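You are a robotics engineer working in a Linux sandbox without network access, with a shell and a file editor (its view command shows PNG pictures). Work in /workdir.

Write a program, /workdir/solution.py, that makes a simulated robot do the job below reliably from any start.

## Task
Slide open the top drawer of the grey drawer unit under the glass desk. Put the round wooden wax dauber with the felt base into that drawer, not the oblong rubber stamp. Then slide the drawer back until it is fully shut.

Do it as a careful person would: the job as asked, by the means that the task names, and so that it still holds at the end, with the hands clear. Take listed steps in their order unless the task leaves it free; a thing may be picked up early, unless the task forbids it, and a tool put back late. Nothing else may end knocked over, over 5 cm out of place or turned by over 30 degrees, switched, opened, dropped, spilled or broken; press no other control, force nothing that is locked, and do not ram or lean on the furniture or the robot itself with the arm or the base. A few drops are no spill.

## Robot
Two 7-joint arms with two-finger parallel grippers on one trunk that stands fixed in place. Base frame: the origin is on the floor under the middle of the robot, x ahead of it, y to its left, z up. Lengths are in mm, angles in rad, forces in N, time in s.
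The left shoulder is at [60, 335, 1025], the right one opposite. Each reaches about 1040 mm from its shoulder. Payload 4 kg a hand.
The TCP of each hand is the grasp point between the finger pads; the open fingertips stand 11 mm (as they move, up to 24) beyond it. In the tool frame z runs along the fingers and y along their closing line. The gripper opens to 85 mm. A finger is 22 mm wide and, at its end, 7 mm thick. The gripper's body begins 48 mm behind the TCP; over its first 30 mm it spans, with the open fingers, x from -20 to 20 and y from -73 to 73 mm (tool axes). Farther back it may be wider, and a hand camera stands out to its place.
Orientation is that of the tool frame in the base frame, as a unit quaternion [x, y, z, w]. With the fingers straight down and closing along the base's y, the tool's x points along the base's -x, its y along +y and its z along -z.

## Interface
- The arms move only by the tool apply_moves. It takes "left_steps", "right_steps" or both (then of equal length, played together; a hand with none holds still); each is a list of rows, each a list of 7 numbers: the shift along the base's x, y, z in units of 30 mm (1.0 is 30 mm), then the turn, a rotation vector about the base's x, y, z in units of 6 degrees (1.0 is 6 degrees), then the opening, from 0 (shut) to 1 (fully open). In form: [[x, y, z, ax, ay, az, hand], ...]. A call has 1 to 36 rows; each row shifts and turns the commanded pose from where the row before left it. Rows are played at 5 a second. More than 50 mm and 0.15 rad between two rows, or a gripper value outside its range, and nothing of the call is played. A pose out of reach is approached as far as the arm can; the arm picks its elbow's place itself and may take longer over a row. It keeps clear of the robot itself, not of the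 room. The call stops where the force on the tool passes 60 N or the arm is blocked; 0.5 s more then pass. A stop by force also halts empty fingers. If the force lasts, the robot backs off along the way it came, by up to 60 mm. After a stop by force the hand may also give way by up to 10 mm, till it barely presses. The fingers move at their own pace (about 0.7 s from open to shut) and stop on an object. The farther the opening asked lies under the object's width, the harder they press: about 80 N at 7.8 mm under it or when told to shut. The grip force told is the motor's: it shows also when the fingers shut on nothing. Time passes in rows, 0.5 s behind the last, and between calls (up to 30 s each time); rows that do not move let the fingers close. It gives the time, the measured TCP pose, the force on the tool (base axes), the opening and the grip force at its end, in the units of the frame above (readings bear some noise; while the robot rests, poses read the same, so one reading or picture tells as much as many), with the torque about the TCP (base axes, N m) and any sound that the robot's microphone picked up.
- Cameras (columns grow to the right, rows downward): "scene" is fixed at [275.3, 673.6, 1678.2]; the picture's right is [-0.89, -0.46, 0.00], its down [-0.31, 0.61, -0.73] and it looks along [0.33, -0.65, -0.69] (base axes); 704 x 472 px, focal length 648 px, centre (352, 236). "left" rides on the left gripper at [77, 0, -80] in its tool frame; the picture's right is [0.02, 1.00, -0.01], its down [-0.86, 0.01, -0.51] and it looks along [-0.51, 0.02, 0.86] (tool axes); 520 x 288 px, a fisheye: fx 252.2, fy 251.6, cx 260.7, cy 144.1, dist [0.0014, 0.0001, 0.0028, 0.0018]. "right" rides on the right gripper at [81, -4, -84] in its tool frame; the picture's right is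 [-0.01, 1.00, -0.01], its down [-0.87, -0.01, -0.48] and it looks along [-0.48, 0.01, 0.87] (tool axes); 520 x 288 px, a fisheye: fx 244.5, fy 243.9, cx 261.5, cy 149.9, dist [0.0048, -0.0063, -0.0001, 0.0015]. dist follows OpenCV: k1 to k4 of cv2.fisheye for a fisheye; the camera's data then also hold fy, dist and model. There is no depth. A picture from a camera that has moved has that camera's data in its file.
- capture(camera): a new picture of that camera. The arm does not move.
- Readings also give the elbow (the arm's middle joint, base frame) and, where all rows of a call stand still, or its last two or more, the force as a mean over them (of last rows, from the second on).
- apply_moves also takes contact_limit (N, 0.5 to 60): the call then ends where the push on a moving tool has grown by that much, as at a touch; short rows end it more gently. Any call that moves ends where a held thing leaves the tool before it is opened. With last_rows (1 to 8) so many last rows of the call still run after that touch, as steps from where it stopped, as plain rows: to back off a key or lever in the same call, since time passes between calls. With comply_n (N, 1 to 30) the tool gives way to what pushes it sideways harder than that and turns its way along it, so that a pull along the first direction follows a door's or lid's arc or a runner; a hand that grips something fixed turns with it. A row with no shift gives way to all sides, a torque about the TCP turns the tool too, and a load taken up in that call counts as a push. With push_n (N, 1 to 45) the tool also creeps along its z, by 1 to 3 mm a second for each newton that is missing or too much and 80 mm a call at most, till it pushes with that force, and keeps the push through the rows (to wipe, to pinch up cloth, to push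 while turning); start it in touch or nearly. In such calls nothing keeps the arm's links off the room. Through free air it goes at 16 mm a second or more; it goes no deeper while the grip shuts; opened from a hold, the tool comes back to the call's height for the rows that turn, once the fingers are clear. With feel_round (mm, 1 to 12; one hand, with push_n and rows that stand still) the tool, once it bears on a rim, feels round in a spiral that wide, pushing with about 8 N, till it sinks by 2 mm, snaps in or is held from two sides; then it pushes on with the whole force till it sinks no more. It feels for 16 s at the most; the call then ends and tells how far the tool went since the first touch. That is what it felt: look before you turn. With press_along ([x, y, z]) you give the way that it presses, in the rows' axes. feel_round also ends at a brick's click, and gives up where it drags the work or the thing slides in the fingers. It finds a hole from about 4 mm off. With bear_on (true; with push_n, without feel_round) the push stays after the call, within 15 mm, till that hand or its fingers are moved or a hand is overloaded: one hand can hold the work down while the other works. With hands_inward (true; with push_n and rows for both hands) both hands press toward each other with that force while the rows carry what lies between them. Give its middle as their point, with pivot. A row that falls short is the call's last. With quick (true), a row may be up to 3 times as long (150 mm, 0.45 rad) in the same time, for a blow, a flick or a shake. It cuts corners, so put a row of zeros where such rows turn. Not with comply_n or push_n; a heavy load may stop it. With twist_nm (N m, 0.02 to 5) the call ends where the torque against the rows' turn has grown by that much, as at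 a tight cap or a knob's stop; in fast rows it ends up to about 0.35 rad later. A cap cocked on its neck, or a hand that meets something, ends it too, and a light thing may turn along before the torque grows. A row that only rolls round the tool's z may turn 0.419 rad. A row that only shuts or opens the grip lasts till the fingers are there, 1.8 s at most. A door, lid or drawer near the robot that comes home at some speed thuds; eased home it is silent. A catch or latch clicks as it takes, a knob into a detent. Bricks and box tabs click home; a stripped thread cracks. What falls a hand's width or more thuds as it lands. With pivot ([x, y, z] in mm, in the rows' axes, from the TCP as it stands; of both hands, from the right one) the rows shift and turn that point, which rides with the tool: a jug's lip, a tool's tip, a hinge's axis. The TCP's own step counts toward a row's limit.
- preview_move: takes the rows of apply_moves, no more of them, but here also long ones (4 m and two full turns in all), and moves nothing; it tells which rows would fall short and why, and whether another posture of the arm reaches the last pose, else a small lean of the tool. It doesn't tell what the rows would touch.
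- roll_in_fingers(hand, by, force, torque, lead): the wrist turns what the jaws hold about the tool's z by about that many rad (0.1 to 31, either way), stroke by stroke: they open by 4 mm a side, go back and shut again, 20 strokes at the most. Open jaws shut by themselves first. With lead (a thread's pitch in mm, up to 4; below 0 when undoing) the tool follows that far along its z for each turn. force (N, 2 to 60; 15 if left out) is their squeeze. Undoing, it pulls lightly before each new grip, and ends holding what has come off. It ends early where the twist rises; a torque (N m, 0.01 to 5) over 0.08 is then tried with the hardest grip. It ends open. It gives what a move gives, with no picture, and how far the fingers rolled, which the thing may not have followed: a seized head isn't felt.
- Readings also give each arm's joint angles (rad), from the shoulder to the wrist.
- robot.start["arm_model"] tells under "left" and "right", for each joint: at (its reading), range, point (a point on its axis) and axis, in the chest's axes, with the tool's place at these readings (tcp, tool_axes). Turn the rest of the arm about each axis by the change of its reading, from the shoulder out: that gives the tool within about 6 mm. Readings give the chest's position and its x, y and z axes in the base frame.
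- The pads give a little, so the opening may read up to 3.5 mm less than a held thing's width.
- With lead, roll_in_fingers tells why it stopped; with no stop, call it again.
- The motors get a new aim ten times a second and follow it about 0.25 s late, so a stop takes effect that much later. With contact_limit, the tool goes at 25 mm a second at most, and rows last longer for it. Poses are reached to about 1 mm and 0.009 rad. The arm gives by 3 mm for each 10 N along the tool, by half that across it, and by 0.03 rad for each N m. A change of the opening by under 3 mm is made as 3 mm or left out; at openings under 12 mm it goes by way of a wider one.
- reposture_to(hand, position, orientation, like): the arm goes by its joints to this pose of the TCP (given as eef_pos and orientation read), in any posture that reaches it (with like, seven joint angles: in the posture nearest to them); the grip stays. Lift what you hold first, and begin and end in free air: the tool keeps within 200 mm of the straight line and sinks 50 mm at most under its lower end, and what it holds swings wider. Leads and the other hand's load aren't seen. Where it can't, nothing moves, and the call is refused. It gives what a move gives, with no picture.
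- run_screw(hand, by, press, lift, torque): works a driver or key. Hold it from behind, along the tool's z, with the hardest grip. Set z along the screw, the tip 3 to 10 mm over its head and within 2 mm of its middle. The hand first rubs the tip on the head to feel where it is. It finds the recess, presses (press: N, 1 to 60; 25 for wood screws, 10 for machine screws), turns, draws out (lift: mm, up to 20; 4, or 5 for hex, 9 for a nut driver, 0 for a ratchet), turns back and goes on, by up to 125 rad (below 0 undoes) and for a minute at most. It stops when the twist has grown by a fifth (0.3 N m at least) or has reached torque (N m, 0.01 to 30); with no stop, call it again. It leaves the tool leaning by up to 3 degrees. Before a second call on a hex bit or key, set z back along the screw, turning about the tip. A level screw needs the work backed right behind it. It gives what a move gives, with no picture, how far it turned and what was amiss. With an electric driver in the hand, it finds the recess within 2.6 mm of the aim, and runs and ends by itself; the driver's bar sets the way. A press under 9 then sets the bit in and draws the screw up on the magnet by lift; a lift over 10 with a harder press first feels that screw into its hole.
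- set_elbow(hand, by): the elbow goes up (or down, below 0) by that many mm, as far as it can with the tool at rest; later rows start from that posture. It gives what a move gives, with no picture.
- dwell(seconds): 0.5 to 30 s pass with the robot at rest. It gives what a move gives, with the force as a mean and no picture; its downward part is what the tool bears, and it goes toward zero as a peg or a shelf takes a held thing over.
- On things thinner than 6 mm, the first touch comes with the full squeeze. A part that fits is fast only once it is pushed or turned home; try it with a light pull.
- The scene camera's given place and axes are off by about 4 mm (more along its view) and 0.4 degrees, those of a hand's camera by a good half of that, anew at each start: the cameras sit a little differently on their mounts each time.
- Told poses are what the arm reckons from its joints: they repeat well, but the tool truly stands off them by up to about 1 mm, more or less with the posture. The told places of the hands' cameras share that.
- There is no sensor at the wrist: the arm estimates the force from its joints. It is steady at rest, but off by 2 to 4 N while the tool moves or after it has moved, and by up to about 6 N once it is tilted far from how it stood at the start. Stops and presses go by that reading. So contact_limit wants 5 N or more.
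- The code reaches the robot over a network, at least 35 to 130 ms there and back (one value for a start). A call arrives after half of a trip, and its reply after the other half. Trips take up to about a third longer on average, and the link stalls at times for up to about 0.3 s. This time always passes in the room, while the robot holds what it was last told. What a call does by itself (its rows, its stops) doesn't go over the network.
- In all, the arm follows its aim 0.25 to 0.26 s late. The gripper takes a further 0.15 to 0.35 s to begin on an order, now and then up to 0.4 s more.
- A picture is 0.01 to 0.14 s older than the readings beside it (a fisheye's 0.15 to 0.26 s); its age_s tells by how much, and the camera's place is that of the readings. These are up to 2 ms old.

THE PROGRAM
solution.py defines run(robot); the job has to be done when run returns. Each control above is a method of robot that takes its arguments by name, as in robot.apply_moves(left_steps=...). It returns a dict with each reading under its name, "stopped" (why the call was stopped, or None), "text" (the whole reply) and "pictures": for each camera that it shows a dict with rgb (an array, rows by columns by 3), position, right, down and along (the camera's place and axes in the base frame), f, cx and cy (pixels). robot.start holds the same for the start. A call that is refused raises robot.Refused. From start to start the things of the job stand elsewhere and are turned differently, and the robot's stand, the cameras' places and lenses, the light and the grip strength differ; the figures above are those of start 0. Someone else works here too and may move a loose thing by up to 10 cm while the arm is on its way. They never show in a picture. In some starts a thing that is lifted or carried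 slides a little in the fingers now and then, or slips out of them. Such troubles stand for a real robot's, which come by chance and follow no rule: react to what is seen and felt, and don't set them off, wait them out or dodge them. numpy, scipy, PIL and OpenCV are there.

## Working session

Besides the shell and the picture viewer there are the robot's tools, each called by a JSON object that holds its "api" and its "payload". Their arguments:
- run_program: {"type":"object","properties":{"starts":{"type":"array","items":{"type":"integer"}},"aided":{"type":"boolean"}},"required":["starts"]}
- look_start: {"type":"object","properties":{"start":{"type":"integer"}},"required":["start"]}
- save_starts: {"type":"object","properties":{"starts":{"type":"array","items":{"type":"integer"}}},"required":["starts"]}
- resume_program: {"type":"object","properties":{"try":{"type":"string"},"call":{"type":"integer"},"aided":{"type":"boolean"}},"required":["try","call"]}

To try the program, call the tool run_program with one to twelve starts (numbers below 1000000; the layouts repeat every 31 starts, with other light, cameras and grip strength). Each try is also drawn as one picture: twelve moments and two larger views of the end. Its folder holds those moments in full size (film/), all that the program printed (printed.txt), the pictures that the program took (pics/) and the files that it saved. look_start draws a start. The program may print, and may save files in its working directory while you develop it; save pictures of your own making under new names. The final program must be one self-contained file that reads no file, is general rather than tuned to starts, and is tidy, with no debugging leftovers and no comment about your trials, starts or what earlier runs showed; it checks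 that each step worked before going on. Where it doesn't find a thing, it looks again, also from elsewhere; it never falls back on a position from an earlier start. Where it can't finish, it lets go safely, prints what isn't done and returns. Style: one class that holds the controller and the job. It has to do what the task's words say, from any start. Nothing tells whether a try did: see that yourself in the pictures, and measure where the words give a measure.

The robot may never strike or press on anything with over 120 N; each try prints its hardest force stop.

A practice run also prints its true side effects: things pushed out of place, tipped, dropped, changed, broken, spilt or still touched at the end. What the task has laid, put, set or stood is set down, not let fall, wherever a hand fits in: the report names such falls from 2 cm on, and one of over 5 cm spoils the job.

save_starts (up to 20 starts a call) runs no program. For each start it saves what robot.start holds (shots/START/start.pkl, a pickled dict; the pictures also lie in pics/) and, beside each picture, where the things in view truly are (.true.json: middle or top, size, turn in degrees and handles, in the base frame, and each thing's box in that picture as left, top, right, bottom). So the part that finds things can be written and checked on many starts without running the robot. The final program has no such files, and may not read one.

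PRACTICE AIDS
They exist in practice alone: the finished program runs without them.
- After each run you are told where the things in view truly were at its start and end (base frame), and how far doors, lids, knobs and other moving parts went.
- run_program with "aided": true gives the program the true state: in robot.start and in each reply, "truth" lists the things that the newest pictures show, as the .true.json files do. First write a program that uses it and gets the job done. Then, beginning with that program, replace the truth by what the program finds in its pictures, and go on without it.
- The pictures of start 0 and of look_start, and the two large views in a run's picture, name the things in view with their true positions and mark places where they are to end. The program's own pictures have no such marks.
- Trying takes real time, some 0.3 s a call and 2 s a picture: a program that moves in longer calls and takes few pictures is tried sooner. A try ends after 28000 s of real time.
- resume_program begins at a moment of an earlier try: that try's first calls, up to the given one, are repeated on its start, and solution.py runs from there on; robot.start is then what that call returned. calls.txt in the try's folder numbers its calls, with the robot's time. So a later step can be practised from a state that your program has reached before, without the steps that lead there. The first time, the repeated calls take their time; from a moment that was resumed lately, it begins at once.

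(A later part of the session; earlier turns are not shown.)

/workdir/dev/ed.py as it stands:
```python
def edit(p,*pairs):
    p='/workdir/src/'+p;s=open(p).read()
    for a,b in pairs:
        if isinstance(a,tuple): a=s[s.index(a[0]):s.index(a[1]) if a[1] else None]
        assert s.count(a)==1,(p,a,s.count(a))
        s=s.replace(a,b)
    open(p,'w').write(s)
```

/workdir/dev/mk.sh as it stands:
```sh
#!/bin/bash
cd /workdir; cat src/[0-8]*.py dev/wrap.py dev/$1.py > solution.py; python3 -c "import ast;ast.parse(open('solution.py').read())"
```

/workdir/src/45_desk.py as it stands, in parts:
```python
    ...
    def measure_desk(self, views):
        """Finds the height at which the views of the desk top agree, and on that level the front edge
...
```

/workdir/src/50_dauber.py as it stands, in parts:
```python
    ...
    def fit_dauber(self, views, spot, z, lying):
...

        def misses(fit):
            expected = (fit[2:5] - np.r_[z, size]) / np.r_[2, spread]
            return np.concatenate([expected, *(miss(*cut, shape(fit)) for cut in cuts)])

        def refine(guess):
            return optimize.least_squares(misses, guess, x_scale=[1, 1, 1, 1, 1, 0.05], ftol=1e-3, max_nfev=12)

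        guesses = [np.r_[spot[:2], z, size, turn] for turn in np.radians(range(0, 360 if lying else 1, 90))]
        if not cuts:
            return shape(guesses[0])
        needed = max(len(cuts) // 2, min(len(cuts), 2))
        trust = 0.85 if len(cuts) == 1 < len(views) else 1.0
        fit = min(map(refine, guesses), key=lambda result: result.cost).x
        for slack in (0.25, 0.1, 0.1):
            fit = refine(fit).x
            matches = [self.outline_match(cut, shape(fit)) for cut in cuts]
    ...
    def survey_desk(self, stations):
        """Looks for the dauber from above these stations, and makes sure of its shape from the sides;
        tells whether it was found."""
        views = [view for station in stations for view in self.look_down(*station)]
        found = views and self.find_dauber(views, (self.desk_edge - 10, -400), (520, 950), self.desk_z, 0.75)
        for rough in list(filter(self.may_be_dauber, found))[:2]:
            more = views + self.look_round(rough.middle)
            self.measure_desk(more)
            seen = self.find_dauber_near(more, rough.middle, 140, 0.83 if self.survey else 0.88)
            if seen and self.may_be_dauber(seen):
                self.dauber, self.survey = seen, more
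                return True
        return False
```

```bash
cd /workdir && cat src/70_drawer.py src/75_carry.py
```

```text
    # ------------------------------------------------------------------ working the drawer

    def plan_stroke(self, hand, goal):
        """The roomiest way to hold the handle while the drawer slides to the goal:
        its clearance, the postures to begin from and the tool's axes."""
        pitch, roll, slant = np.array(list(itertools.product(range(25, 61, 5), (-90, 90), range(-30, 31, 10)))).T
        tools = self.tool_axes(self.heading, pitch, roll) @ Rotation.from_euler("y", slant, degrees=True).as_matrix()
        here, there = self.to_base([(-self.pulled, 0, self.handle_z), (-goal, 0, self.handle_z)])
        fingers = tools[:, :, 2]
        joints, index = self.postures(hand, here - HANDLE_STANDOFF * fingers, tools, range(-60, 61, 20))
        if not len(joints):
            return -np.inf, None, None
        route = np.stack([here + 0 * fingers, there + 0 * fingers, there - HANDLE_RELEASE * fingers], 1)
        paths, able = self.follow(hand, joints, route[index], np.repeat(tools[index, None], 3, 1))
        pulled, self.pulled = self.pulled, min(self.pulled, goal)
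        room = np.where(able, self.clearance(hand, paths, HANDLE_OPENING, fingers=False).min(1), -np.inf)
        self.pulled = pulled
        merit = (np.minimum(room, 28) - 0.15 * np.abs(slant[index]) - 2 * np.linalg.norm(joints - self.joints(hand), axis=1)
                 + 20 * np.minimum(self.joint_margin(hand, paths).min(1), 0.5))
        best = np.argmax(merit)
        return room[best], joints[[best]], tools[index[best]]

    def take_handle(self, hand, tool):
        """Grips the middle of the top handle; tells whether the bar is between the fingers."""
        self.grip(hand, HANDLE_OPENING)
        bar, fingers = self.to_base((-self.pulled, 0, self.handle_z)), tool[:, 2]
        if self.glide(hand, bar - 4 * fingers, tool, 4, contact_limit=10):
            self.glide(hand, self.pose(hand)[0] - 7 * fingers, tool, 4)
        if 6 < self.grip(hand, 0, comply_n=8) < 20:
            return True
        self.release_handle(hand)
        return False

    def release_handle(self, hand):
        self.grip(hand, HANDLE_OPENING)
        place, tool = self.pose(hand)
        self.glide(hand, place - HANDLE_RELEASE * tool[:, 2], step=12)
        self.grip(hand, FULL_OPENING)

    def draw(self, hand, goal, step, **options):
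        """Moves the held handle along the runners, softly at both ends, and keeps count of the travel."""
        before, way = self.pose(hand)[0], self.axes[:, 0] if self.runners is None else self.runners
        count = int(abs(self.pulled - goal) / step) + 4
        pace = np.minimum(np.minimum(np.arange(count), np.arange(count)[::-1]) + 1, 5)
        rows = np.outer(pace / pace.sum() * (self.pulled - goal) / 30, np.r_[way, 0, 0, 0])
        stopped = self.play(hand, rows, **options)
        moved = (self.pose(hand)[0] - before) * [1, 1, 0]
        self.pulled -= moved @ way
        if moved @ way < -150 and self.width(hand) > 6:
            self.runners = self.unit(-moved)
        return stopped

    def ease_home(self, hand):
        """Pushes the held drawer against its stop; tells whether that was felt where it is shut."""
        for push in (16, 24, 36, 48):
            before = self.pulled
            self.draw(hand, min(self.pulled, 0) - 20, 1.5, contact_limit=push)
            if self.width(hand) < 6:
                return False
            if before - self.pulled < 1.5 and self.pulled < (2 if push < 48 else 10):
                return True
        return False

    def stroke(self, goal):
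        """Takes the handle and slides the drawer as far toward the goal as one hold allows;
        tells whether it got there."""
        for hand, least, part in itertools.product(self.handle_hands(), (12, 4), (1, 0.92, 0.7, 0.5, 0.3)):
            self.park(self.other(hand))
            stop = self.pulled + part * (goal - self.pulled)
            if part < 1 and min(abs(stop - self.pulled), stop) < 40:
                continue
            room, joints, tool = self.plan_stroke(hand, stop)
            if room > least and self.travel(hand, joints):
                break
        else:
            return False
        print('STROKE', hand, round(self.pulled), 'stop', round(stop), 'room', round(room), tool[:, 2] @ self.axes)  # DEV
        if not self.take_handle(hand, tool):
            self.find_drawer()
            return False
        if max(self.pulled, stop) > 18:
            self.draw(hand, max(stop, 18), 12, comply_n=7)
        held = self.width(hand) > 6
        done = held and part == 1 and (self.ease_home(hand) if goal == 0 else self.pulled > goal - 15)
        self.release_handle(hand)
        if not held:
            self.find_drawer()
        return done

    def handle_hands(self):
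        return self.hands_near((-200, 0, self.handle_z))

    def look_into_drawer(self, b=0.0):
        middle = (self.desk_edge - self.pulled) / 2
        eye, target = (min(middle - 70, -200), b, self.handle_z + 400), (middle - 20, 0, self.handle_z)
        return self.look(self.handle_hands(), eye, target) or self.look(self.handle_hands(), eye, target, (90, 180, -90))

    def find_drawer(self):
        """Looks down on the drawer until a view agrees with the count of its travel, or two views with
        each other, which then corrects the count; returns that view."""
        earlier = []
        for b in (0, 70, -70, 0):
            for view in self.look_into_drawer(b):
                seen = self.seen_pulled(view)
                print('PULLED', seen, round(self.pulled, 1), self.dbg)  # DEV
                if seen is None:
                    continue
                if any(abs(seen - other) < 10 for other in earlier):
                    self.pulled = max(seen, 0)
                if abs(max(seen, 0) - self.pulled) < 15:
                    return view
                earlier.append(seen)
        raise self.Stuck("the top drawer's handle isn't to be seen")

    def bare_spots(self, view):
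        """Places on the floor of the open drawer, as a and b, with nothing else close by."""
        a, b = np.arange(60 - self.pulled, self.desk_edge + 40, 3), np.arange(-150, 151, 3)
        points = self.grid(a, b, FLOOR_LEVEL * self.handle_z)
        pixels = self.project(view, points)
        light, warmth, seen = (self.sample(view[name], pixels) for name in ("light", "warmth", "open"))
        bare = (ndimage.gaussian_gradient_magnitude(light, 1) < 0.05) & (seen > 0.5)
        bare &= np.abs(ndimage.gaussian_filter(warmth, 1) - np.median(warmth)) < 0.25
        space = 3 * ndimage.distance_transform_edt(bare)
        space[(a < 110 - self.pulled) | (a > self.desk_edge - 55)] = 0
        space[:, np.abs(b) > 90] = 0
        if space.max() < 28:
            raise self.Stuck("there is no room in the drawer")
        return self.to_desk(points[space >= min(55, space.max() - 8)])[:, :2]

    # ------------------------------------------------------------------ moving the dauber

    def grasp_point(self, tools):
        """Where the TCP holds the dauber: at the knob; if it lies, across its base or by both its ends."""
        middle, axis, radius, height, _ = self.dauber
        closing = tools[..., 1]
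        if axis[2] > 0.9:
            return middle + 0 * closing + UP * max(0.33 * height, 25 - 0.2 * height)
        across = np.abs(closing @ axis[:, None]) < 0.7
        return middle + UP * (27 - 0.85 * radius) - 0.3 * height * across * axis * [1, 1, 0]

    def grasp_opening(self):
        _, axis, radius, height, _ = self.dauber
        return min(28 + (1.44 * radius if axis[2] > 0.9 else max(2 * radius, height)), FULL_OPENING)

    def grasp_faults(self, tools):
        """What speaks against each grasp: other things close to its fingertips, or a slanting hold."""
        tips = self.grasp_point(tools) + 8 * tools[..., 2]
        aside = (self.grasp_opening() / 2 + 4) * tools[..., 1]
        crowding = np.clip(20 - self.clutter_distance([tips + aside, tips - aside]).min(0), 0, 30)
        slant = np.degrees(np.arcsin(np.abs(tools[..., 1] @ self.unit(self.dauber.axis * [1, 1, 0])).clip(0, 1)))
        return crowding + 0.04 * np.minimum(slant, 1.5 * (90 - slant)) ** 2

    def plan_grasps(self, hand, least):
        """Good postures from which to close in on the dauber, along the fingers or more steeply,
        with their heading, pitch and roll."""
        angles = np.array(list(itertools.product(range(0, 360, 4), (90, 82, 74, 68, *range(62, 19, -3)), (0, 180))))
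        tools = self.tool_axes(*angles.T)
        places = self.grasp_point(tools)
        joints, index = self.postures(hand, places, tools, (-25, 0, 25))
        if not len(joints):
            return joints, angles[index]
        room = self.clearance(hand, joints, self.grasp_opening(), fingers=False)
        merit = np.minimum(room, 30) + 0.15 * angles[index, 1] - 0.5 * self.grasp_faults(tools[index])
        best = np.argsort(self.random.normal(0, 4, len(merit)) - merit)[:160]
        joints, index = joints[best], index[best]
        ways = tools[index, :, 2]
        ways[:, :2] *= self.random.uniform(0.15, 1, (len(ways), 1))
        paths, able = self.follow(hand, joints, (places[index] - HOVER * self.unit(ways))[:, None], tools[index, None])
        able &= self.clearance(hand, paths, self.grasp_opening(), fingers=False).min(1) > least
        return paths[able, -1], angles[index[able]]

    def draft_routes(self, angles, traits):
        """For each grasp, and twelve numbers from 0 to 1, a route of poses that keeps the dauber level:
        the grasp, up, over the desk to its edge, over a bare spot in the drawer, and down onto that."""
        rise, back, via_a, via_b, gate_a, gate_b, spot_a, spot_b, end, side, *parts = traits.T
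        heading, pitch, roll = angles.T
        here = self.to_desk(self.grasp_point(self.tool_axes(heading, pitch, roll)))
        lift = 28 + 300 * rise ** 3
        fingers = self.tool_axes(heading - self.heading, pitch)[:, :, 2]
        lifted = here + lift[:, None] * (UP - (back / np.sin(np.radians(pitch)))[:, None] * fingers * [1, 1, 0])
        gate = np.column_stack([self.desk_edge + 30 - 120 * gate_a, 500 * gate_b - 250, lifted[:, 2]])
        via = lifted + np.column_stack([1.5 * via_a - 0.4, 1.2 * via_b - 0.2, lift]) * (gate - lifted)
        wish = self.spots.min(0) + np.column_stack([spot_a, spot_b]) * np.ptp(self.spots, axis=0)
        over = np.column_stack([self.spots[distance.cdist(wish, self.spots).argmin(1)], lifted[:, 2]])
        down = over - np.outer(lift + self.desk_z - FLOOR_LEVEL * self.handle_z, UP)
        turn = (self.heading + 30 + 120 * end - heading) % 180
        turn -= 180 * (turn > 30 + 120 * side)
        parts = [0, 0, *np.clip(1.5 * np.sort(parts, 0) - 0.3, 0, 1), 1, 1]
        tools = np.stack([self.tool_axes(heading + part * turn, pitch, roll) for part in parts], 1)
        return self.to_base(np.stack([here, lifted, via, gate, over, down], 1)), tools

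    def drop_risk(self, load):
        """The rough chance that the dauber is lost for good if it falls from these places:
        past the desk's edge and the drawer, or into or onto another thing."""
        local = self.to_desk(load)
        inside, fall = local[..., 0] - self.desk_edge, np.maximum(local[..., 2] - self.dauber.middle[2], 0)
        scatter = 40 + 0.7 * fall
        over_edge = np.where(inside > 0, 0.7 * np.exp(-np.abs(inside) / scatter), 1)
        beside = (np.abs(local[..., 1]) - DRAWER_WALL * self.bar_length) / np.where(inside > -25, scatter, 25)
        over_things = self.clutter_distance(self.to_base(local * [1, 1, 0] + (self.desk_z + 80) * UP)) < 20
        return over_edge * np.clip(0.7 + 0.5 * beside, 0, 1) + 0.5 * over_things + (inside > -25) * fall / 800

    def rate_routes(self, hand, joints, places, tools):
        """The merit of each route, by its room, its length and its risk, and the least room along it."""
        paths, able = self.follow(hand, joints, places, tools, 8)
        merit, least = np.full((2, len(joints)), -np.inf)
        self.dbg = np.zeros((len(joints), 4))  # DEV
        if able.any():
            paths, places, tools = paths[able], places[able], tools[able]
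            room = self.clearance(hand, paths, self.grasp_opening(), fingers=False)
            load = self.forward(hand, paths[:, 12:])[0][:, :, 7] + self.dauber.middle - places[:, :1]
            at_grasp, in_drawer = room[:, :12].min(1), room[:, -8:].min(1)
            on_way = np.minimum(room[:, 12:-8].min(1), self.clutter_distance(load).min(1) - 30)
            length = (np.linalg.norm(np.diff(load, axis=1), axis=2) * (1 + 7 * self.drop_risk(load[:, 1:]))).sum(1)
            rooms = np.array([at_grasp, on_way, in_drawer])
            least[able] = rooms.min(0)
            merit[able] = ((2 * np.minimum(rooms, 15) + 0.5 * np.minimum(rooms, 35)).sum(0) - 15 * tools[:, 0, 2, 2]
                           + 30 * np.minimum(self.joint_margin(hand, paths).min(1), 0.5)
                           - 0.035 * length - np.linalg.norm(np.diff(paths, axis=1), axis=2).sum(1))
            self.dbg = np.zeros((len(joints), 4)); self.dbg[able] = np.c_[at_grasp, on_way, in_drawer, self.joint_margin(hand, paths).min(1)]  # DEV
        return merit, least

    def plan_transfer(self, hand, least):
        """The best way for this hand to take the dauber into the drawer, bred from random ones, or None."""
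        joints, angles = self.plan_grasps(hand, least)
        if not len(joints):
            return None
        grasps, traits = np.arange(1500) % len(joints), self.random.uniform(size=(1500, 12))
        for spread in (0.25, 0.2, 0.15, 0.12, 0.09, 0.06, 0.04, 0):
            places, tools = self.draft_routes(angles[grasps], traits)
            merit, room = self.rate_routes(hand, joints[grasps], places, tools)
            merit -= self.grasp_faults(tools[:, 0])
            order = np.argsort(-merit)
            best, parents = order[0], np.resize(order[:30], 300)
            plan = Transfer(merit[best], room[best], hand, joints[grasps[[best]]], places[best], tools[best])
            if spread in (0.25, 0): print('PLAN', hand, len(joints), np.isfinite(merit).sum(), 'merit %.0f' % merit[best], self.dbg[best], angles[grasps[best]], np.degrees(np.arctan2(*(tools[best, -1, :, 1] @ self.axes)[1::-1])).round(), self.to_desk(places[best]).round().astype(int).tolist()[:5] if np.isfinite(merit[best]) and not spread else '')  # DEV
            grasps, traits = grasps[parents], traits[parents]
            traits[30:] = np.clip(traits[30:] + self.random.normal(0, spread, (270, 12)), 0, 1)
            grasps[210:] = self.random.integers(len(joints), size=90)
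        return plan

    def choose_transfer(self):
        """Plans with both hands; the widest allowances count as long as they leave a way."""
        for allowance, least in ((1, 5), (1, 0), (0.6, 0), (0.6, -5), (0.3, -5), (0.3, -12)):
            self.map_clutter(self.survey, allowance)
            print('TIER', allowance, least)  # DEV
            plans = [self.plan_transfer(hand, least) for hand in HANDS]
            plans = [plan for plan in plans if plan and plan.room >= least]
            if plans:
                return max(plans, key=lambda plan: plan.merit)
        raise self.Stuck("there is no free way from the dauber to the drawer")

    def take_dauber(self, plan):
        """Closes in on the dauber, looking at it on the way, and grips it; tells whether it is held."""
        hand, tool = plan.hand, plan.tools[0]
        hover = self.pose(hand)[0]
        way = self.unit(plan.places[0] - hover)
        self.grip(hand, self.grasp_opening())
        for gap in (45, 0, None):
            seen = self.fit_dauber([self.capture(hand)], self.dauber.middle, self.desk_z, self.dauber.axis[2] < 0.9)
            print('CLOSE', round(seen.match, 2), (seen.middle - self.dauber.middle) @ tool)  # DEV
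            if seen.match < 0.7 or np.linalg.norm(seen.middle - self.dauber.middle) > (12 if gap is None else 20):
                break
            if gap is None:
                if 0.6 * self.dauber.radius < self.grip(hand, 0) < self.grasp_opening() - 8:
                    return True
                self.grip(hand, self.grasp_opening())
                break
            self.dauber = self.dauber._replace(middle=seen.middle)
            if self.glide(hand, self.grasp_point(tool) - gap * way, tool, 5, contact_limit=10):
                break
        self.glide(hand, hover, tool, 15)
        return False

    def holds(self, hand):
        return self.width(hand) > 0.5 * self.dauber.radius

    def carry(self, plan, trail):
        """Takes the held dauber to just above the drawer's floor, adding the poses that it passes to the
        trail; tells whether it arrived."""
        hand, places = plan.hand, plan.places.copy()
        places[1] += self.pose(hand)[0] - places[0]
        places[-1] += 35 * UP
        for place, tool, step in zip(places[1:], plan.tools[1:], (12, 18, 18, 18, 18)):
            stopped = self.glide(hand, place, tool, step)
            if stopped or not self.holds(hand) or np.linalg.norm(self.pose(hand)[0] - place) > 25:
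                return False
            trail.append(self.pose(hand))
        return True

    def set_down(self, hand, depth):
        """Lowers the hand by up to that much until its load is borne; tells whether that was felt."""
        goal = self.pose(hand)[0] - depth * UP
        for _ in range(4):
            before = self.pose(hand)[0]
            stopped = self.glide(hand, goal, step=2.5, contact_limit=6)
            if not stopped or not self.holds(hand):
                return False
            if before[2] - self.pose(hand)[0][2] < 3:
                return True
        return False

    def put_back(self, hand, trail):
        """Returns the held dauber along its trail and leaves it where it was taken from."""
        (place, tool), *way = trail
        for pose in [*reversed(way), (place + 15 * UP, tool)]:
            self.glide(hand, *pose, 12)
        self.set_down(hand, self.pose(hand)[0][2] - place[2] + 10)
        self.grip(hand, self.grasp_opening())
        self.glide(hand, self.pose(hand)[0] - HOVER * tool[:, 2], step=10)

    def let_go(self, hand):
        """Opens the fingers and draws them straight up, out of the drawer if they are in it."""
        self.grip(hand, self.grasp_opening())
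        place = self.pose(hand)[0]
        self.glide(hand, place + 30 * UP, step=10)
        if place[2] < self.desk_z - 30:
            self.glide(hand, place + (self.desk_z - place[2]) * UP)

    def fell_into_drawer(self):
        """Looks into the drawer's corners from above and from the front; tells whether the dauber is there."""
        floor, views = FLOOR_LEVEL * self.handle_z, self.look_into_drawer()
        for b, a in itertools.product((90, -90), (-90, 70 - self.pulled)):
            views += self.look(self.handle_hands(), (40 - self.pulled, b, floor + 330), (a, b / 2, floor))
        return bool(views and self.find_dauber(views, (60 - self.pulled, -190), (120, 190), floor, 0.78))
```

```bash
cd /workdir && cat src/80_job.py dev/wrap.py dev/full.py dev/t_ly3.py dev/sv.py
```

```text
    # ------------------------------------------------------------------ the job

    def get_bearings(self):
        """Finds the drawer unit and the desk top, and then the top handle exactly."""
        turns = [25, -50, 25]
        while not self.find_handles(self.overview):
            if not turns:
                raise self.Stuck("the drawer unit isn't to be seen")
            turn = Rotation.from_euler("z", turns.pop(), degrees=True).as_matrix()
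            for hand in HANDS:
                place, tool = self.pose(hand)
                self.glide(hand, place + [-20, 40 * np.sign(self.arms[hand]["shoulder"][1]), 20], turn @ tool)
            self.overview += [self.capture(camera) for camera in ("scene", *HANDS)]
        self.desk_z, self.desk_edge = 1.56 * self.handle_z, -70.0
        self.overview += self.look_down(50, 150)
        for b in (420, 0, 280):
            self.overview += self.look_down(50, b)
            if self.measure_desk(self.overview):
                return self.locate_handle()
        raise self.Stuck("the desk top isn't to be seen")

    def locate_handle(self):
        """Measures the top handle from close by, from above and from the front."""
        close, rolls = [], (-90, 90, 180)
        for b in (0, 60, -60, 0):
            close += self.look(self.handle_hands(), (-250, b, self.handle_z + 230), (-25, 0, self.handle_z), rolls)
            close += self.look(self.handle_hands(), (-215, b, self.handle_z), (0, 0, self.handle_z - 15), rolls)
            if self.measure_handles(close) and self.measure_desk(self.overview):
                return
            self.pulled = 0.0
            self.find_handles(self.overview + close)
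            self.measure_desk(self.overview)
        raise self.Stuck("the top drawer's handle isn't to be made out")

    def open_drawer(self):
        goal = OPEN_REACH - self.desk_edge
        for _ in range(5):
            self.stroke(goal)
            if self.pulled > 0.9 * goal:
                break
            if self.pulled < 25:
                self.locate_handle()
        view = self.find_drawer()
        if self.pulled < 0.7 * goal:
            raise self.Stuck("the drawer doesn't come out far enough")
        self.spots = self.bare_spots(view)

    def transfer_dauber(self):
        """One go at taking the surveyed dauber into the drawer: "stowed", "missed" or "lost"."""
        self.stand_clear()
        plan = self.choose_transfer()
        hand = plan.hand
        if not (self.travel(hand, plan.joints) and self.take_dauber(plan)):
            return "missed"
        trail = [self.pose(hand)]
        borne = self.carry(plan, trail) and self.set_down(hand, 75)
        if not borne:
            self.grip(hand, 0)
            if self.holds(hand):
                self.put_back(hand, trail)
                return "lost"
        place = self.pose(hand)[0]
        self.let_go(hand)
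        views = self.look_into_drawer() if borne else []
        floor = self.desk_z + place[2] - trail[0][0][2]
        return "stowed" if views and self.find_dauber_near(views, place, 60, 0.6, floor) else "lost"

    def stow_dauber(self):
        outcomes = []
        while len(outcomes) < 8:
            if not self.survey_desk(FRONT_STATIONS):
                if "lost" in outcomes and self.fell_into_drawer():
                    return
                if not (self.survey_desk(OTHER_STATIONS) or self.survey_desk(FRONT_STATIONS + OTHER_STATIONS[:2])):
                    raise self.Stuck("the dauber isn't to be seen")
            outcomes.append(self.transfer_dauber())
            print('OUTCOME', outcomes[-1])  # DEV
            if outcomes[-1] == "stowed":
                return
        raise self.Stuck("the dauber can't be kept in the fingers")

    def shut_drawer(self):
        for _ in range(6):
            if self.stroke(0):
                self.find_drawer()
                if self.pulled < 10:
                    return
        raise self.Stuck("the drawer doesn't go home")

    def stand_clear(self):
        for hand in HANDS:
            self.park(hand)

    def attempt(self, step, otherwise_left):
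        try:
            step()
        except (self.Stuck, self.robot.Refused) as trouble:
            print(f"Not done: {otherwise_left} ({trouble}).")
            return False
        return True

    def run(self):
        everything = "opening the drawer, putting the dauber into it and shutting it"
        if not self.attempt(self.get_bearings, everything):
            return
        if self.attempt(self.open_drawer, "opening the drawer and putting the dauber into it"):
            self.attempt(self.stow_dauber, "putting the dauber into the drawer")
        if self.pulled > 2:
            self.attempt(self.shut_drawer, "shutting the drawer")
        self.attempt(self.stand_clear, "drawing the arms back")


import pickle, time
np.set_printoptions(precision=2, suppress=True, linewidth=200)
class Spy:
    def __init__(s, robot):
        s.r = robot; s.start = robot.start; s.Refused = robot.Refused; s.log = []; s.truth = {}; s.n = 0; s.tag = ''
        s.st = dict(robot.start); s.take(robot.start)
    def take(s, r):
        for x in r.get('truth') or []: s.truth[x['name']] = x
    def __getattr__(s, name):
        f = getattr(s.r, name)
        def g(**k):
            s.n += 1
            try: r = f(**k)
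            except s.r.Refused as e:
                print('   #', s.n, name, 'REFUSED', e); raise
            old = dict(s.st); s.take(r); s.st.update(r)
            if name == 'capture':
                s.log.append((s.tag, s.n, k['camera'], dict(r['pictures'][k['camera']]), {a: b for a, b in s.st.items() if a not in ('pictures', 'text')}))
            elif name in ('apply_moves', 'reposture_to'):
                h = k.get('hand') or ('left' if 'left_steps' in k else 'right')
                ex = 'dq %.2f of %.2f in %.1f' % (np.abs(np.array(k['like']) - r[h + '_joint angles']).max(), np.abs(np.array(old[h + '_joint angles']) - r[h + '_joint angles']).max(), r['t'] - old['t']) if 'like' in k else 'n%d' % len(k[h + '_steps'])
                extra = [l for l in r['text'].split('\n') if not l.startswith(('left', 'right', 'chest', 't:', 'stop'))]
                print('   #', s.n, name[:5], h, r['t'], ex, r[h + '_eef_pos'], 'F', r[h + '_contact_force'], 'w', r[h + '_grip_width'], 'el', np.round(r[h + '_elbow']), (r['stopped'] or '')[:90], extra or '')
            return r
        return g
    def save(s, **more):
        pickle.dump(dict(log=s.log, truth=s.truth, start=s.start, **more), open('log.pkl', 'wb'))

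def run(robot):
    r = Spy(robot); j = DauberJob(r); notes = []
    def tag(name, t=None):
        f = getattr(j, name)
        def g(*a, **k):
            old = r.tag; r.tag = t or name; print('>>', name, r.n)
            try: return f(*a, **k)
            finally:
                r.tag = old
                notes.append((name, r.n, {k: getattr(j, k) for k in ('origin', 'heading', 'handle_z', 'bar_length', 'desk_z', 'desk_edge', 'pulled', 'spots')}, j.dauber and tuple(j.dauber)))
        setattr(j, name, g)
    tag('get_bearings'); tag('survey_desk', 'survey'); tag('find_drawer', 'inside'); tag('take_dauber', 'take'); tag('carry'); tag('set_down'); tag('fell_into_drawer', 'fell'); tag('transfer_dauber', 'verify'); tag('shut_drawer')
    try: j.run()
    finally: r.save(notes=notes); print('END', r.st['t']); print(' ' * 3000)
from sv import *
import io,contextlib
from multiprocessing import Pool
def one(n):
    j,t=sv(n);f=io.StringIO()
    if j.dauber.axis[2]>.9: return ''
    with contextlib.redirect_stdout(f): s=j.find_dauber_near(j.survey,j.dauber.middle,60,.7)
    return n+f' {s.middle.round()} {s.axis} '+f.getvalue().strip().replace('.0,',',')
if __name__=='__main__':
    with Pool(2) as p:
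        for s in p.imap(one,[n for n in names() if n[:3] in ('014','018') and n[-1]!='0']):
            if s: print(s,flush=True)
    j,V,t,L,n=noted('018_start9');k,_=sv('018_9_2');j.desk_z=k.desk_z;j.dauber=k.dauber._replace(middle=np.array([1028,404,848.]))
    for v in V:
        if v['tag']=='take' and v['n']>100:
            s=j.fit_dauber([v],j.dauber.middle,j.desk_z,True);print(v['n'],s.middle.round(),s.axis,round(s.match,2))
from cache import *
def names(): return sorted(os.path.basename(f)[:-4] for f in glob.glob('/tmp/sv/*.pkl'))
def sv(name):
    S=pickle.load(open(f'/tmp/sv/{name}.pkl','rb'));st=dict(S['start']);pics=st['pictures']
    class P(dict):
        def items(s): return []
    st['pictures']=P(pics);j=job(st);N=S['note']
    j.set_desk_frame(np.r_[N['origin'][:2],N['handle_z']],N['heading'])
    for k in ('bar_length','desk_z','desk_edge','pulled','spots'): setattr(j,k,N[k])
    if name<'015': j.desk_z-=5
    for c,p,s in S['raw']: j.state.update(s);j.survey.append(j.prepare(c,p))
    j.dauber=Sighting(*S['dauber'])
    j.state['left_joint angles']=[1.45,.13,1.35,1.23,-.13,1.79,1.7];j.state['right_joint angles']=[-1.452, 0.134, -1.346, 1.23, 0.127, 1.789, 1.719]
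    return j,S['truth']
```

```bash
cd /workdir/dev && python3 - <<'E'
from ed import edit
edit('50_dauber.py',("""            self.measure_desk(more)
""","""            if not self.survey:
                self.measure_desk(more)
"""),("range(0, 360 if lying else 1, 90)","range(0, 360 if lying else 1, 60)"))
E
time python3 t_ly3.py
```

```text
014_73_1 [779. 474. 694.] [ 0.97  0.06 -0.21] SEEN 6 [([77, 54, 701.0], '', 0.81), ([83, 52, 694.0], 'LYING', 0.95)]
014_73_2 [779. 474. 694.] [ 0.97  0.06 -0.21] SEEN 6 [([78, 53, 699.0], '', 0.8), ([170, 111, 711.0], '', 0.72), ([82, 52, 694.0], 'LYING', 0.96)]
018_0_1 [1047.  112.  871.] [ 0.8  -0.56 -0.21] SEEN 6 [([191, 303, 879.0], '', 0.76), ([196, 300, 871.0], 'LYING', 0.91)]
018_0_2 [1005.  131.  872.] [ 0.87 -0.44 -0.21] SEEN 6 [([147, 319, 878.0], '', 0.77), ([153, 316, 872.0], 'LYING', 0.94)]
018_12_1 [ 891. -121.  818.] [ 0.22  0.95 -0.21] SEEN 6 [([124, 140, 818.0], 'LYING', 0.93)]
018_13_1 [1019.  -95.  852.] [-0.07 -0.97 -0.21] SEEN 6 [([223, 67, 852.0], 'LYING', 0.91)]
018_19_1 [829. 156. 805.] [-0.12  0.97 -0.21] SEEN 6 [([51, 375, 805.0], 'LYING', 0.95)]
018_2_1 [947.  54. 802.] [-0.1  -0.97 -0.21] SEEN 6 [([118, 241, 802.0], 'LYING', 0.96)]
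018_2_2 [920. -34. 802.] [ 0.28  0.94 -0.21] SEEN 6 [([95, 152, 802.0], 'LYING', 0.95)]
018_3_3 [1005.   69.  723.] [ 0.53  0.82 -0.21] SEEN 6 [([204, 329, 723.0], 'LYING', 0.94)]
018_9_2 [1024.  408.  861.] [0. 0. 1.] SEEN 9 [([297, 437, 861.0], '', 0.81), ([289, 435, 857.0], 'LYING', 0.77)]
018_9_5 [1022.  408.  862.] [0. 0. 1.] SEEN 6 [([295, 437, 862.0], '', 0.82), ([287, 435, 858.0], 'LYING', 0.77)]
018_9_6 [1022.  408.  862.] [0. 0. 1.] SEEN 6 [([295, 437, 862.0], '', 0.82), ([287, 435, 859.0], 'LYING', 0.77)]
018_9_7 [1026.  420.  860.] [0. 0. 1.] SEEN 9 [([300, 449, 860.0], '', 0.81), ([294, 447, 854.0], 'LYING', 0.75)]
018_9_9 [1045.  417.  843.] [ 0.98 -0.05 -0.21] SEEN 8 [([311, 445, 850.0], '', 0.79), ([318, 444, 843.0], 'LYING', 0.94)]
126 [1023.  406.  865.] [-0.6  -0.77 -0.21] 0.53
128 [1026.  408.  864.] [-0.6  -0.77 -0.21] 0.54
152 [1035.  409.  864.] [ 0.97  0.06 -0.21] 0.73
176 [1023.  406.  865.] [-0.6  -0.77 -0.21] 0.57
178 [1027.  406.  864.] [-0.65 -0.73 -0.21] 0.65
180 [1037.  408.  863.] [ 0.97  0.07 -0.21] 0.82
205 [1026.  407.  865.] [-0.59 -0.78 -0.21] 0.57
207 [1035.  408.  864.] [ 0.98  0.01 -0.21] 0.7
231 [1025.  407.  863.] [-0.93 -0.31 -0.21] 0.65
233 [1032.  408.  864.] [ 0.98  0.03 -0.21] 0.73
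235 [1036.  409.  862.] [ 0.98  0.02 -0.21] 0.83
339 [1026.  414.  863.] [-0.9  -0.39 -0.21] 0.6
341 [1034.  414.  861.] [ 0.98  0.01 -0.21] 0.95
343 [1031.  418.  865.] [ 0.98  0.03 -0.21] 0.76
real	1m26.776s
user	2m40.661s
sys	0m1.841s
```

```bash
cd /workdir && bash dev/mk.sh full && tail -5 solution.py && free -m
```

```text
                notes.append((name, r.n, {k: getattr(j, k) for k in ('origin', 'heading', 'handle_z', 'bar_length', 'desk_z', 'desk_edge', 'pulled', 'spots')}, j.dauber and tuple(j.dauber)))
        setattr(j, name, g)
    tag('get_bearings'); tag('survey_desk', 'survey'); tag('find_drawer', 'inside'); tag('take_dauber', 'take'); tag('carry'); tag('set_down'); tag('fell_into_drawer', 'fell'); tag('transfer_dauber', 'verify'); tag('shut_drawer')
    try: j.run()
    finally: r.save(notes=notes); print('END', r.st['t']); print(' ' * 3000)
               total        used        free      shared  buff/cache   available
Mem:            3983         347        3124          13         737        3636
Swap:              0           0           0
```

{"api": "run_program", "payload": {"starts": [189,191,195,196,206,207,212,216,190,208]}}

```text
start 189: the program ran to its end; ended at 269 s after 93 calls; force stops 0; side effects: none; picture: runs/019_start189/film.png
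truly, at the start (base frame, mm): top drawer unit drawer middle [1014.0, -263.0, 458.0], slid to 0.0 (shut 0.0, open 456.0); felt wax dauber middle [915.0, 54.0, 730.0], turned -103.0 degrees; bore oil refill bottle cap middle [832.0, -145.0, 829.0], turned -85.0 degrees; bore oil refill bottle middle [832.0, -145.0, 770.0], turned -85.0 degrees
truly, at the end (base frame, mm): top drawer unit drawer middle [1013.0, -263.0, 458.0], slid to 0.1 (shut 0.0, open 456.0); felt wax dauber middle [978.0, -209.0, 470.0], turned -118.0 degrees
truly, parts that move: top drawer unit drawer slides from 0 (shut) to 456 (open) mm: 0 at the start, 0 to 287.3 on the way, 0.1 at the end; middle drawer unit drawer slides from 0 (shut) to 456 (open) mm: 0 at the start, 0 to 0 on the way, 0 at the end; bottom drawer unit drawer slides from 0 (shut) to 456 (open) mm: 0 at the start, 0 to 0 on the way, 0 at the end

start 191: the program ran to its end; ended at 300 s after 99 calls; force stops 0; side effects: none; picture: runs/019_start191/film.png
truly, at the start (base frame, mm): top drawer unit drawer middle [1006.0, -232.0, 480.0], slid to 0.0 (shut 0.0, open 390.0); felt wax dauber middle [856.0, 157.0, 743.0], turned 49.0 degrees; bore oil refill bottle cap middle [821.0, -4.0, 845.0], turned -88.0 degrees; bore oil refill bottle middle [821.0, -4.0, 784.0], turned -88.0 degrees
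truly, at the end (base frame, mm): top drawer unit drawer middle [1006.0, -232.0, 480.0], slid to 0.1 (shut 0.0, open 390.0); felt wax dauber middle [979.0, -207.0, 492.0], turned 37.0 degrees
truly, parts that move: top drawer unit drawer slides from 0 (shut) to 390 (open) mm: 0 at the start, 0 to 296.8 on the way, 0.1 at the end; middle drawer unit drawer slides from 0 (shut) to 390 (open) mm: 0 at the start, 0 to 0 on the way, 0 at the end; bottom drawer unit drawer slides from 0 (shut) to 390 (open) mm: 0 at the start, 0 to 0 on the way, 0 at the end

start 195: the program ran to its end; ended at 406 s after 144 calls; force stops 0; side effects: none; picture: runs/019_start195/film.png
truly, at the start (base frame, mm): top drawer unit drawer middle [1031.0, -30.0, 515.0], slid to 0.0 (shut 0.0, open 512.0); felt wax dauber middle [971.0, 285.0, 854.0], turned -93.0 degrees
truly, at the end (base frame, mm): top drawer unit drawer middle [1031.0, -30.0, 515.0], slid to 0.0 (shut 0.0, open 512.0); felt wax dauber middle [750.0, 203.0, 854.0], turned -125.0 degrees
truly, parts that move: top drawer unit drawer slides from 0 (shut) to 512 (open) mm: 0 at the start, 0 to 288 on the way, 0 at the end; middle drawer unit drawer slides from 0 (shut) to 512 (open) mm: 0 at the start, 0 to 0 on the way, 0 at the end

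start 196: the program ran to its end; ended at 278 s after 93 calls; force stops 0; side effects: none; picture: runs/019_start196/film.png
truly, at the start (base frame, mm): top drawer unit drawer middle [684.0, 743.0, 424.0], slid to 0.0 (shut 0.0, open 394.0); felt wax dauber middle [300.0, 754.0, 690.0], turned 149.0 degrees; kitchen roll middle [506.0, 715.0, 770.0], turned -61.0 degrees; bore oil refill bottle cap middle [390.0, 908.0, 786.0], turned 154.0 degrees; bore oil refill bottle middle [390.0, 908.0, 729.0], turned 154.0 degrees
truly, at the end (base frame, mm): top drawer unit drawer middle [684.0, 743.0, 424.0], slid to 0.0 (shut 0.0, open 394.0)
truly, parts that move: top drawer unit drawer slides from 0 (shut) to 394 (open) mm: 0 at the start, 0 to 333 on the way, 0 at the end; middle drawer unit drawer slides from 0 (shut) to 394 (open) mm: 0 at the start, 0 to 0 on the way, 0 at the end; bottom drawer unit drawer slides from 0 (shut) to 394 (open) mm: 0 at the start, 0 to 0 on the way, 0 at the end

start 206: the program ran to its end; ended at 275 s after 92 calls; force stops 0; side effects: none; picture: runs/019_start206/film.png
truly, at the start (base frame, mm): top drawer unit drawer middle [969.0, -208.0, 568.0], slid to 0.0 (shut 0.0, open 501.0); felt wax dauber middle [916.0, 80.0, 885.0], turned 83.0 degrees; measuring jug middle [803.0, -97.0, 935.0], turned -64.0 degrees
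truly, at the end (base frame, mm): top drawer unit drawer middle [969.0, -208.0, 568.0], slid to 0.0 (shut 0.0, open 501.0); felt wax dauber middle [886.0, -287.0, 585.0], turned 53.0 degrees
truly, parts that move: top drawer unit drawer slides from 0 (shut) to 501 (open) mm: 0 at the start, 0 to 308.9 on the way, 0 at the end; middle drawer unit drawer slides from 0 (shut) to 501 (open) mm: 0 at the start, 0 to 0 on the way, 0 at the end

start 207: the program ran to its end; ended at 347 s after 115 calls; force stops 0; side effects: none; picture: runs/019_start207/film.png
truly, at the start (base frame, mm): top drawer unit drawer middle [1025.0, -56.0, 543.0], slid to 0.0 (shut 0.0, open 433.0); felt wax dauber middle [850.0, 353.0, 864.0], turned -20.0 degrees; kitchen roll middle [812.0, 122.0, 961.0], turned 144.0 degrees
truly, at the end (base frame, mm): top drawer unit drawer middle [1025.0, -56.0, 543.0], slid to 0.0 (shut 0.0, open 433.0); felt wax dauber middle [984.0, -21.0, 561.0], turned -57.0 degrees
truly, parts that move: top drawer unit drawer slides from 0 (shut) to 433 (open) mm: 0 at the start, 0 to 338 on the way, 0 at the end; middle drawer unit drawer slides from 0 (shut) to 433 (open) mm: 0 at the start, 0 to 0 on the way, 0 at the end

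start 212: the program ran to its end; ended at 265 s after 90 calls; force stops 0; side effects: none; picture: runs/019_start212/film.png
truly, at the start (base frame, mm): top drawer unit drawer middle [704.0, 777.0, 408.0], slid to 0.0 (shut 0.0, open 434.0); felt wax dauber middle [283.0, 1003.0, 680.0], turned 62.0 degrees; kitchen roll middle [391.0, 853.0, 761.0], turned -69.0 degrees
truly, at the end (base frame, mm): top drawer unit drawer middle [704.0, 777.0, 408.0], slid to 0.0 (shut 0.0, open 434.0)
truly, parts that move: top drawer unit drawer slides from 0 (shut) to 434 (open) mm: 0 at the start, 0 to 296.1 on the way, 0 at the end; middle drawer unit drawer slides from 0 (shut) to 434 (open) mm: 0 at the start, 0 to 0 on the way, 0 at the end; bottom drawer unit drawer slides from 0 (shut) to 434 (open) mm: 0 at the start, 0 to 0 on the way, 0 at the end; kit case lid turns from 0 (shut) to 200 (open) degrees: 189.6 at the start, 189.6 to 189.6 on the way, 189.6 at the end

start 216: the program ran to its end; ended at 318 s after 110 calls; force stops 0; side effects: none; picture: runs/019_start216/film.png
truly, at the start (base frame, mm): top drawer unit drawer middle [962.0, -171.0, 444.0], slid to 0.0 (shut 0.0, open 448.0); felt wax dauber middle [876.0, 244.0, 688.0], turned -90.0 degrees; bath concentrate bottle cap middle [775.0, 112.0, 785.0], turned -91.0 degrees; bath concentrate bottle middle [775.0, 112.0, 728.0], turned -91.0 degrees; kitchen roll middle [853.0, -4.0, 769.0], turned -114.0 degrees
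truly, at the end (base frame, mm): top drawer unit drawer middle [962.0, -171.0, 444.0], slid to 0.2 (shut 0.0, open 448.0); felt wax dauber middle [890.0, -91.0, 455.0], turned -119.0 degrees
truly, parts that move: top drawer unit drawer slides from 0 (shut) to 448 (open) mm: 0 at the start, 0 to 265.1 on the way, 0.2 at the end; middle drawer unit drawer slides from 0 (shut) to 448 (open) mm: 0 at the start, 0 to 0 on the way, 0 at the end; bottom drawer unit drawer slides from 0 (shut) to 448 (open) mm: 0 at the start, 0 to 0 on the way, 0 at the end; kit case lid turns from 0 (shut) to 200 (open) degrees: 189.6 at the start, 189.6 to 189.6 on the way, 189.6 at the end

start 190: the program ran to its end; ended at 277 s after 95 calls; force stops 0; side effects: none; picture: runs/019_start190/film.png
truly, at the start (base frame, mm): top drawer unit drawer middle [1027.0, -77.0, 527.0], slid to 0.0 (shut 0.0, open 446.0); felt wax dauber middle [933.0, 348.0, 862.0], turned -1.0 degrees; bore oil refill bottle cap middle [815.0, 310.0, 983.0], turned -41.0 degrees
truly, at the end (base frame, mm): top drawer unit drawer middle [1027.0, -77.0, 527.0], slid to -0.0 (shut 0.0, open 446.0); felt wax dauber middle [981.0, -119.0, 540.0], turned -34.0 degrees
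truly, parts that move: top drawer unit drawer slides from 0 (shut) to 446 (open) mm: 0 at the start, 0 to 334.2 on the way, -0 at the end; middle drawer unit drawer slides from 0 (shut) to 446 (open) mm: 0 at the start, 0 to 0 on the way, 0 at the end

start 208: the program ran to its end; ended at 265 s after 94 calls; force stops 0; side effects: none; picture: runs/019_start208/film.png
truly, at the start (base frame, mm): top drawer unit drawer middle [1034.0, -82.0, 433.0], slid to -0.0 (shut 0.0, open 459.0); felt wax dauber middle [944.0, 222.0, 685.0], turned 10.0 degrees; bore oil refill bottle cap middle [817.0, 191.0, 779.0], turned -95.0 degrees; bore oil refill bottle middle [817.0, 191.0, 723.0], turned -95.0 degrees
truly, at the end (base frame, mm): top drawer unit drawer middle [1034.0, -82.0, 433.0], slid to 0.0 (shut 0.0, open 459.0); felt wax dauber middle [971.0, -121.0, 444.0], turned -31.0 degrees
truly, parts that move: top drawer unit drawer slides from 0 (shut) to 459 (open) mm: -0 at the start, -0 to 286.9 on the way, 0 at the end; middle drawer unit drawer slides from 0 (shut) to 459 (open) mm: 0 at the start, 0 to 0 on the way, 0 at the end; bottom drawer unit drawer slides from 0 (shut) to 459 (open) mm: 0 at the start, 0 to 0 on the way, 0 at the end
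```

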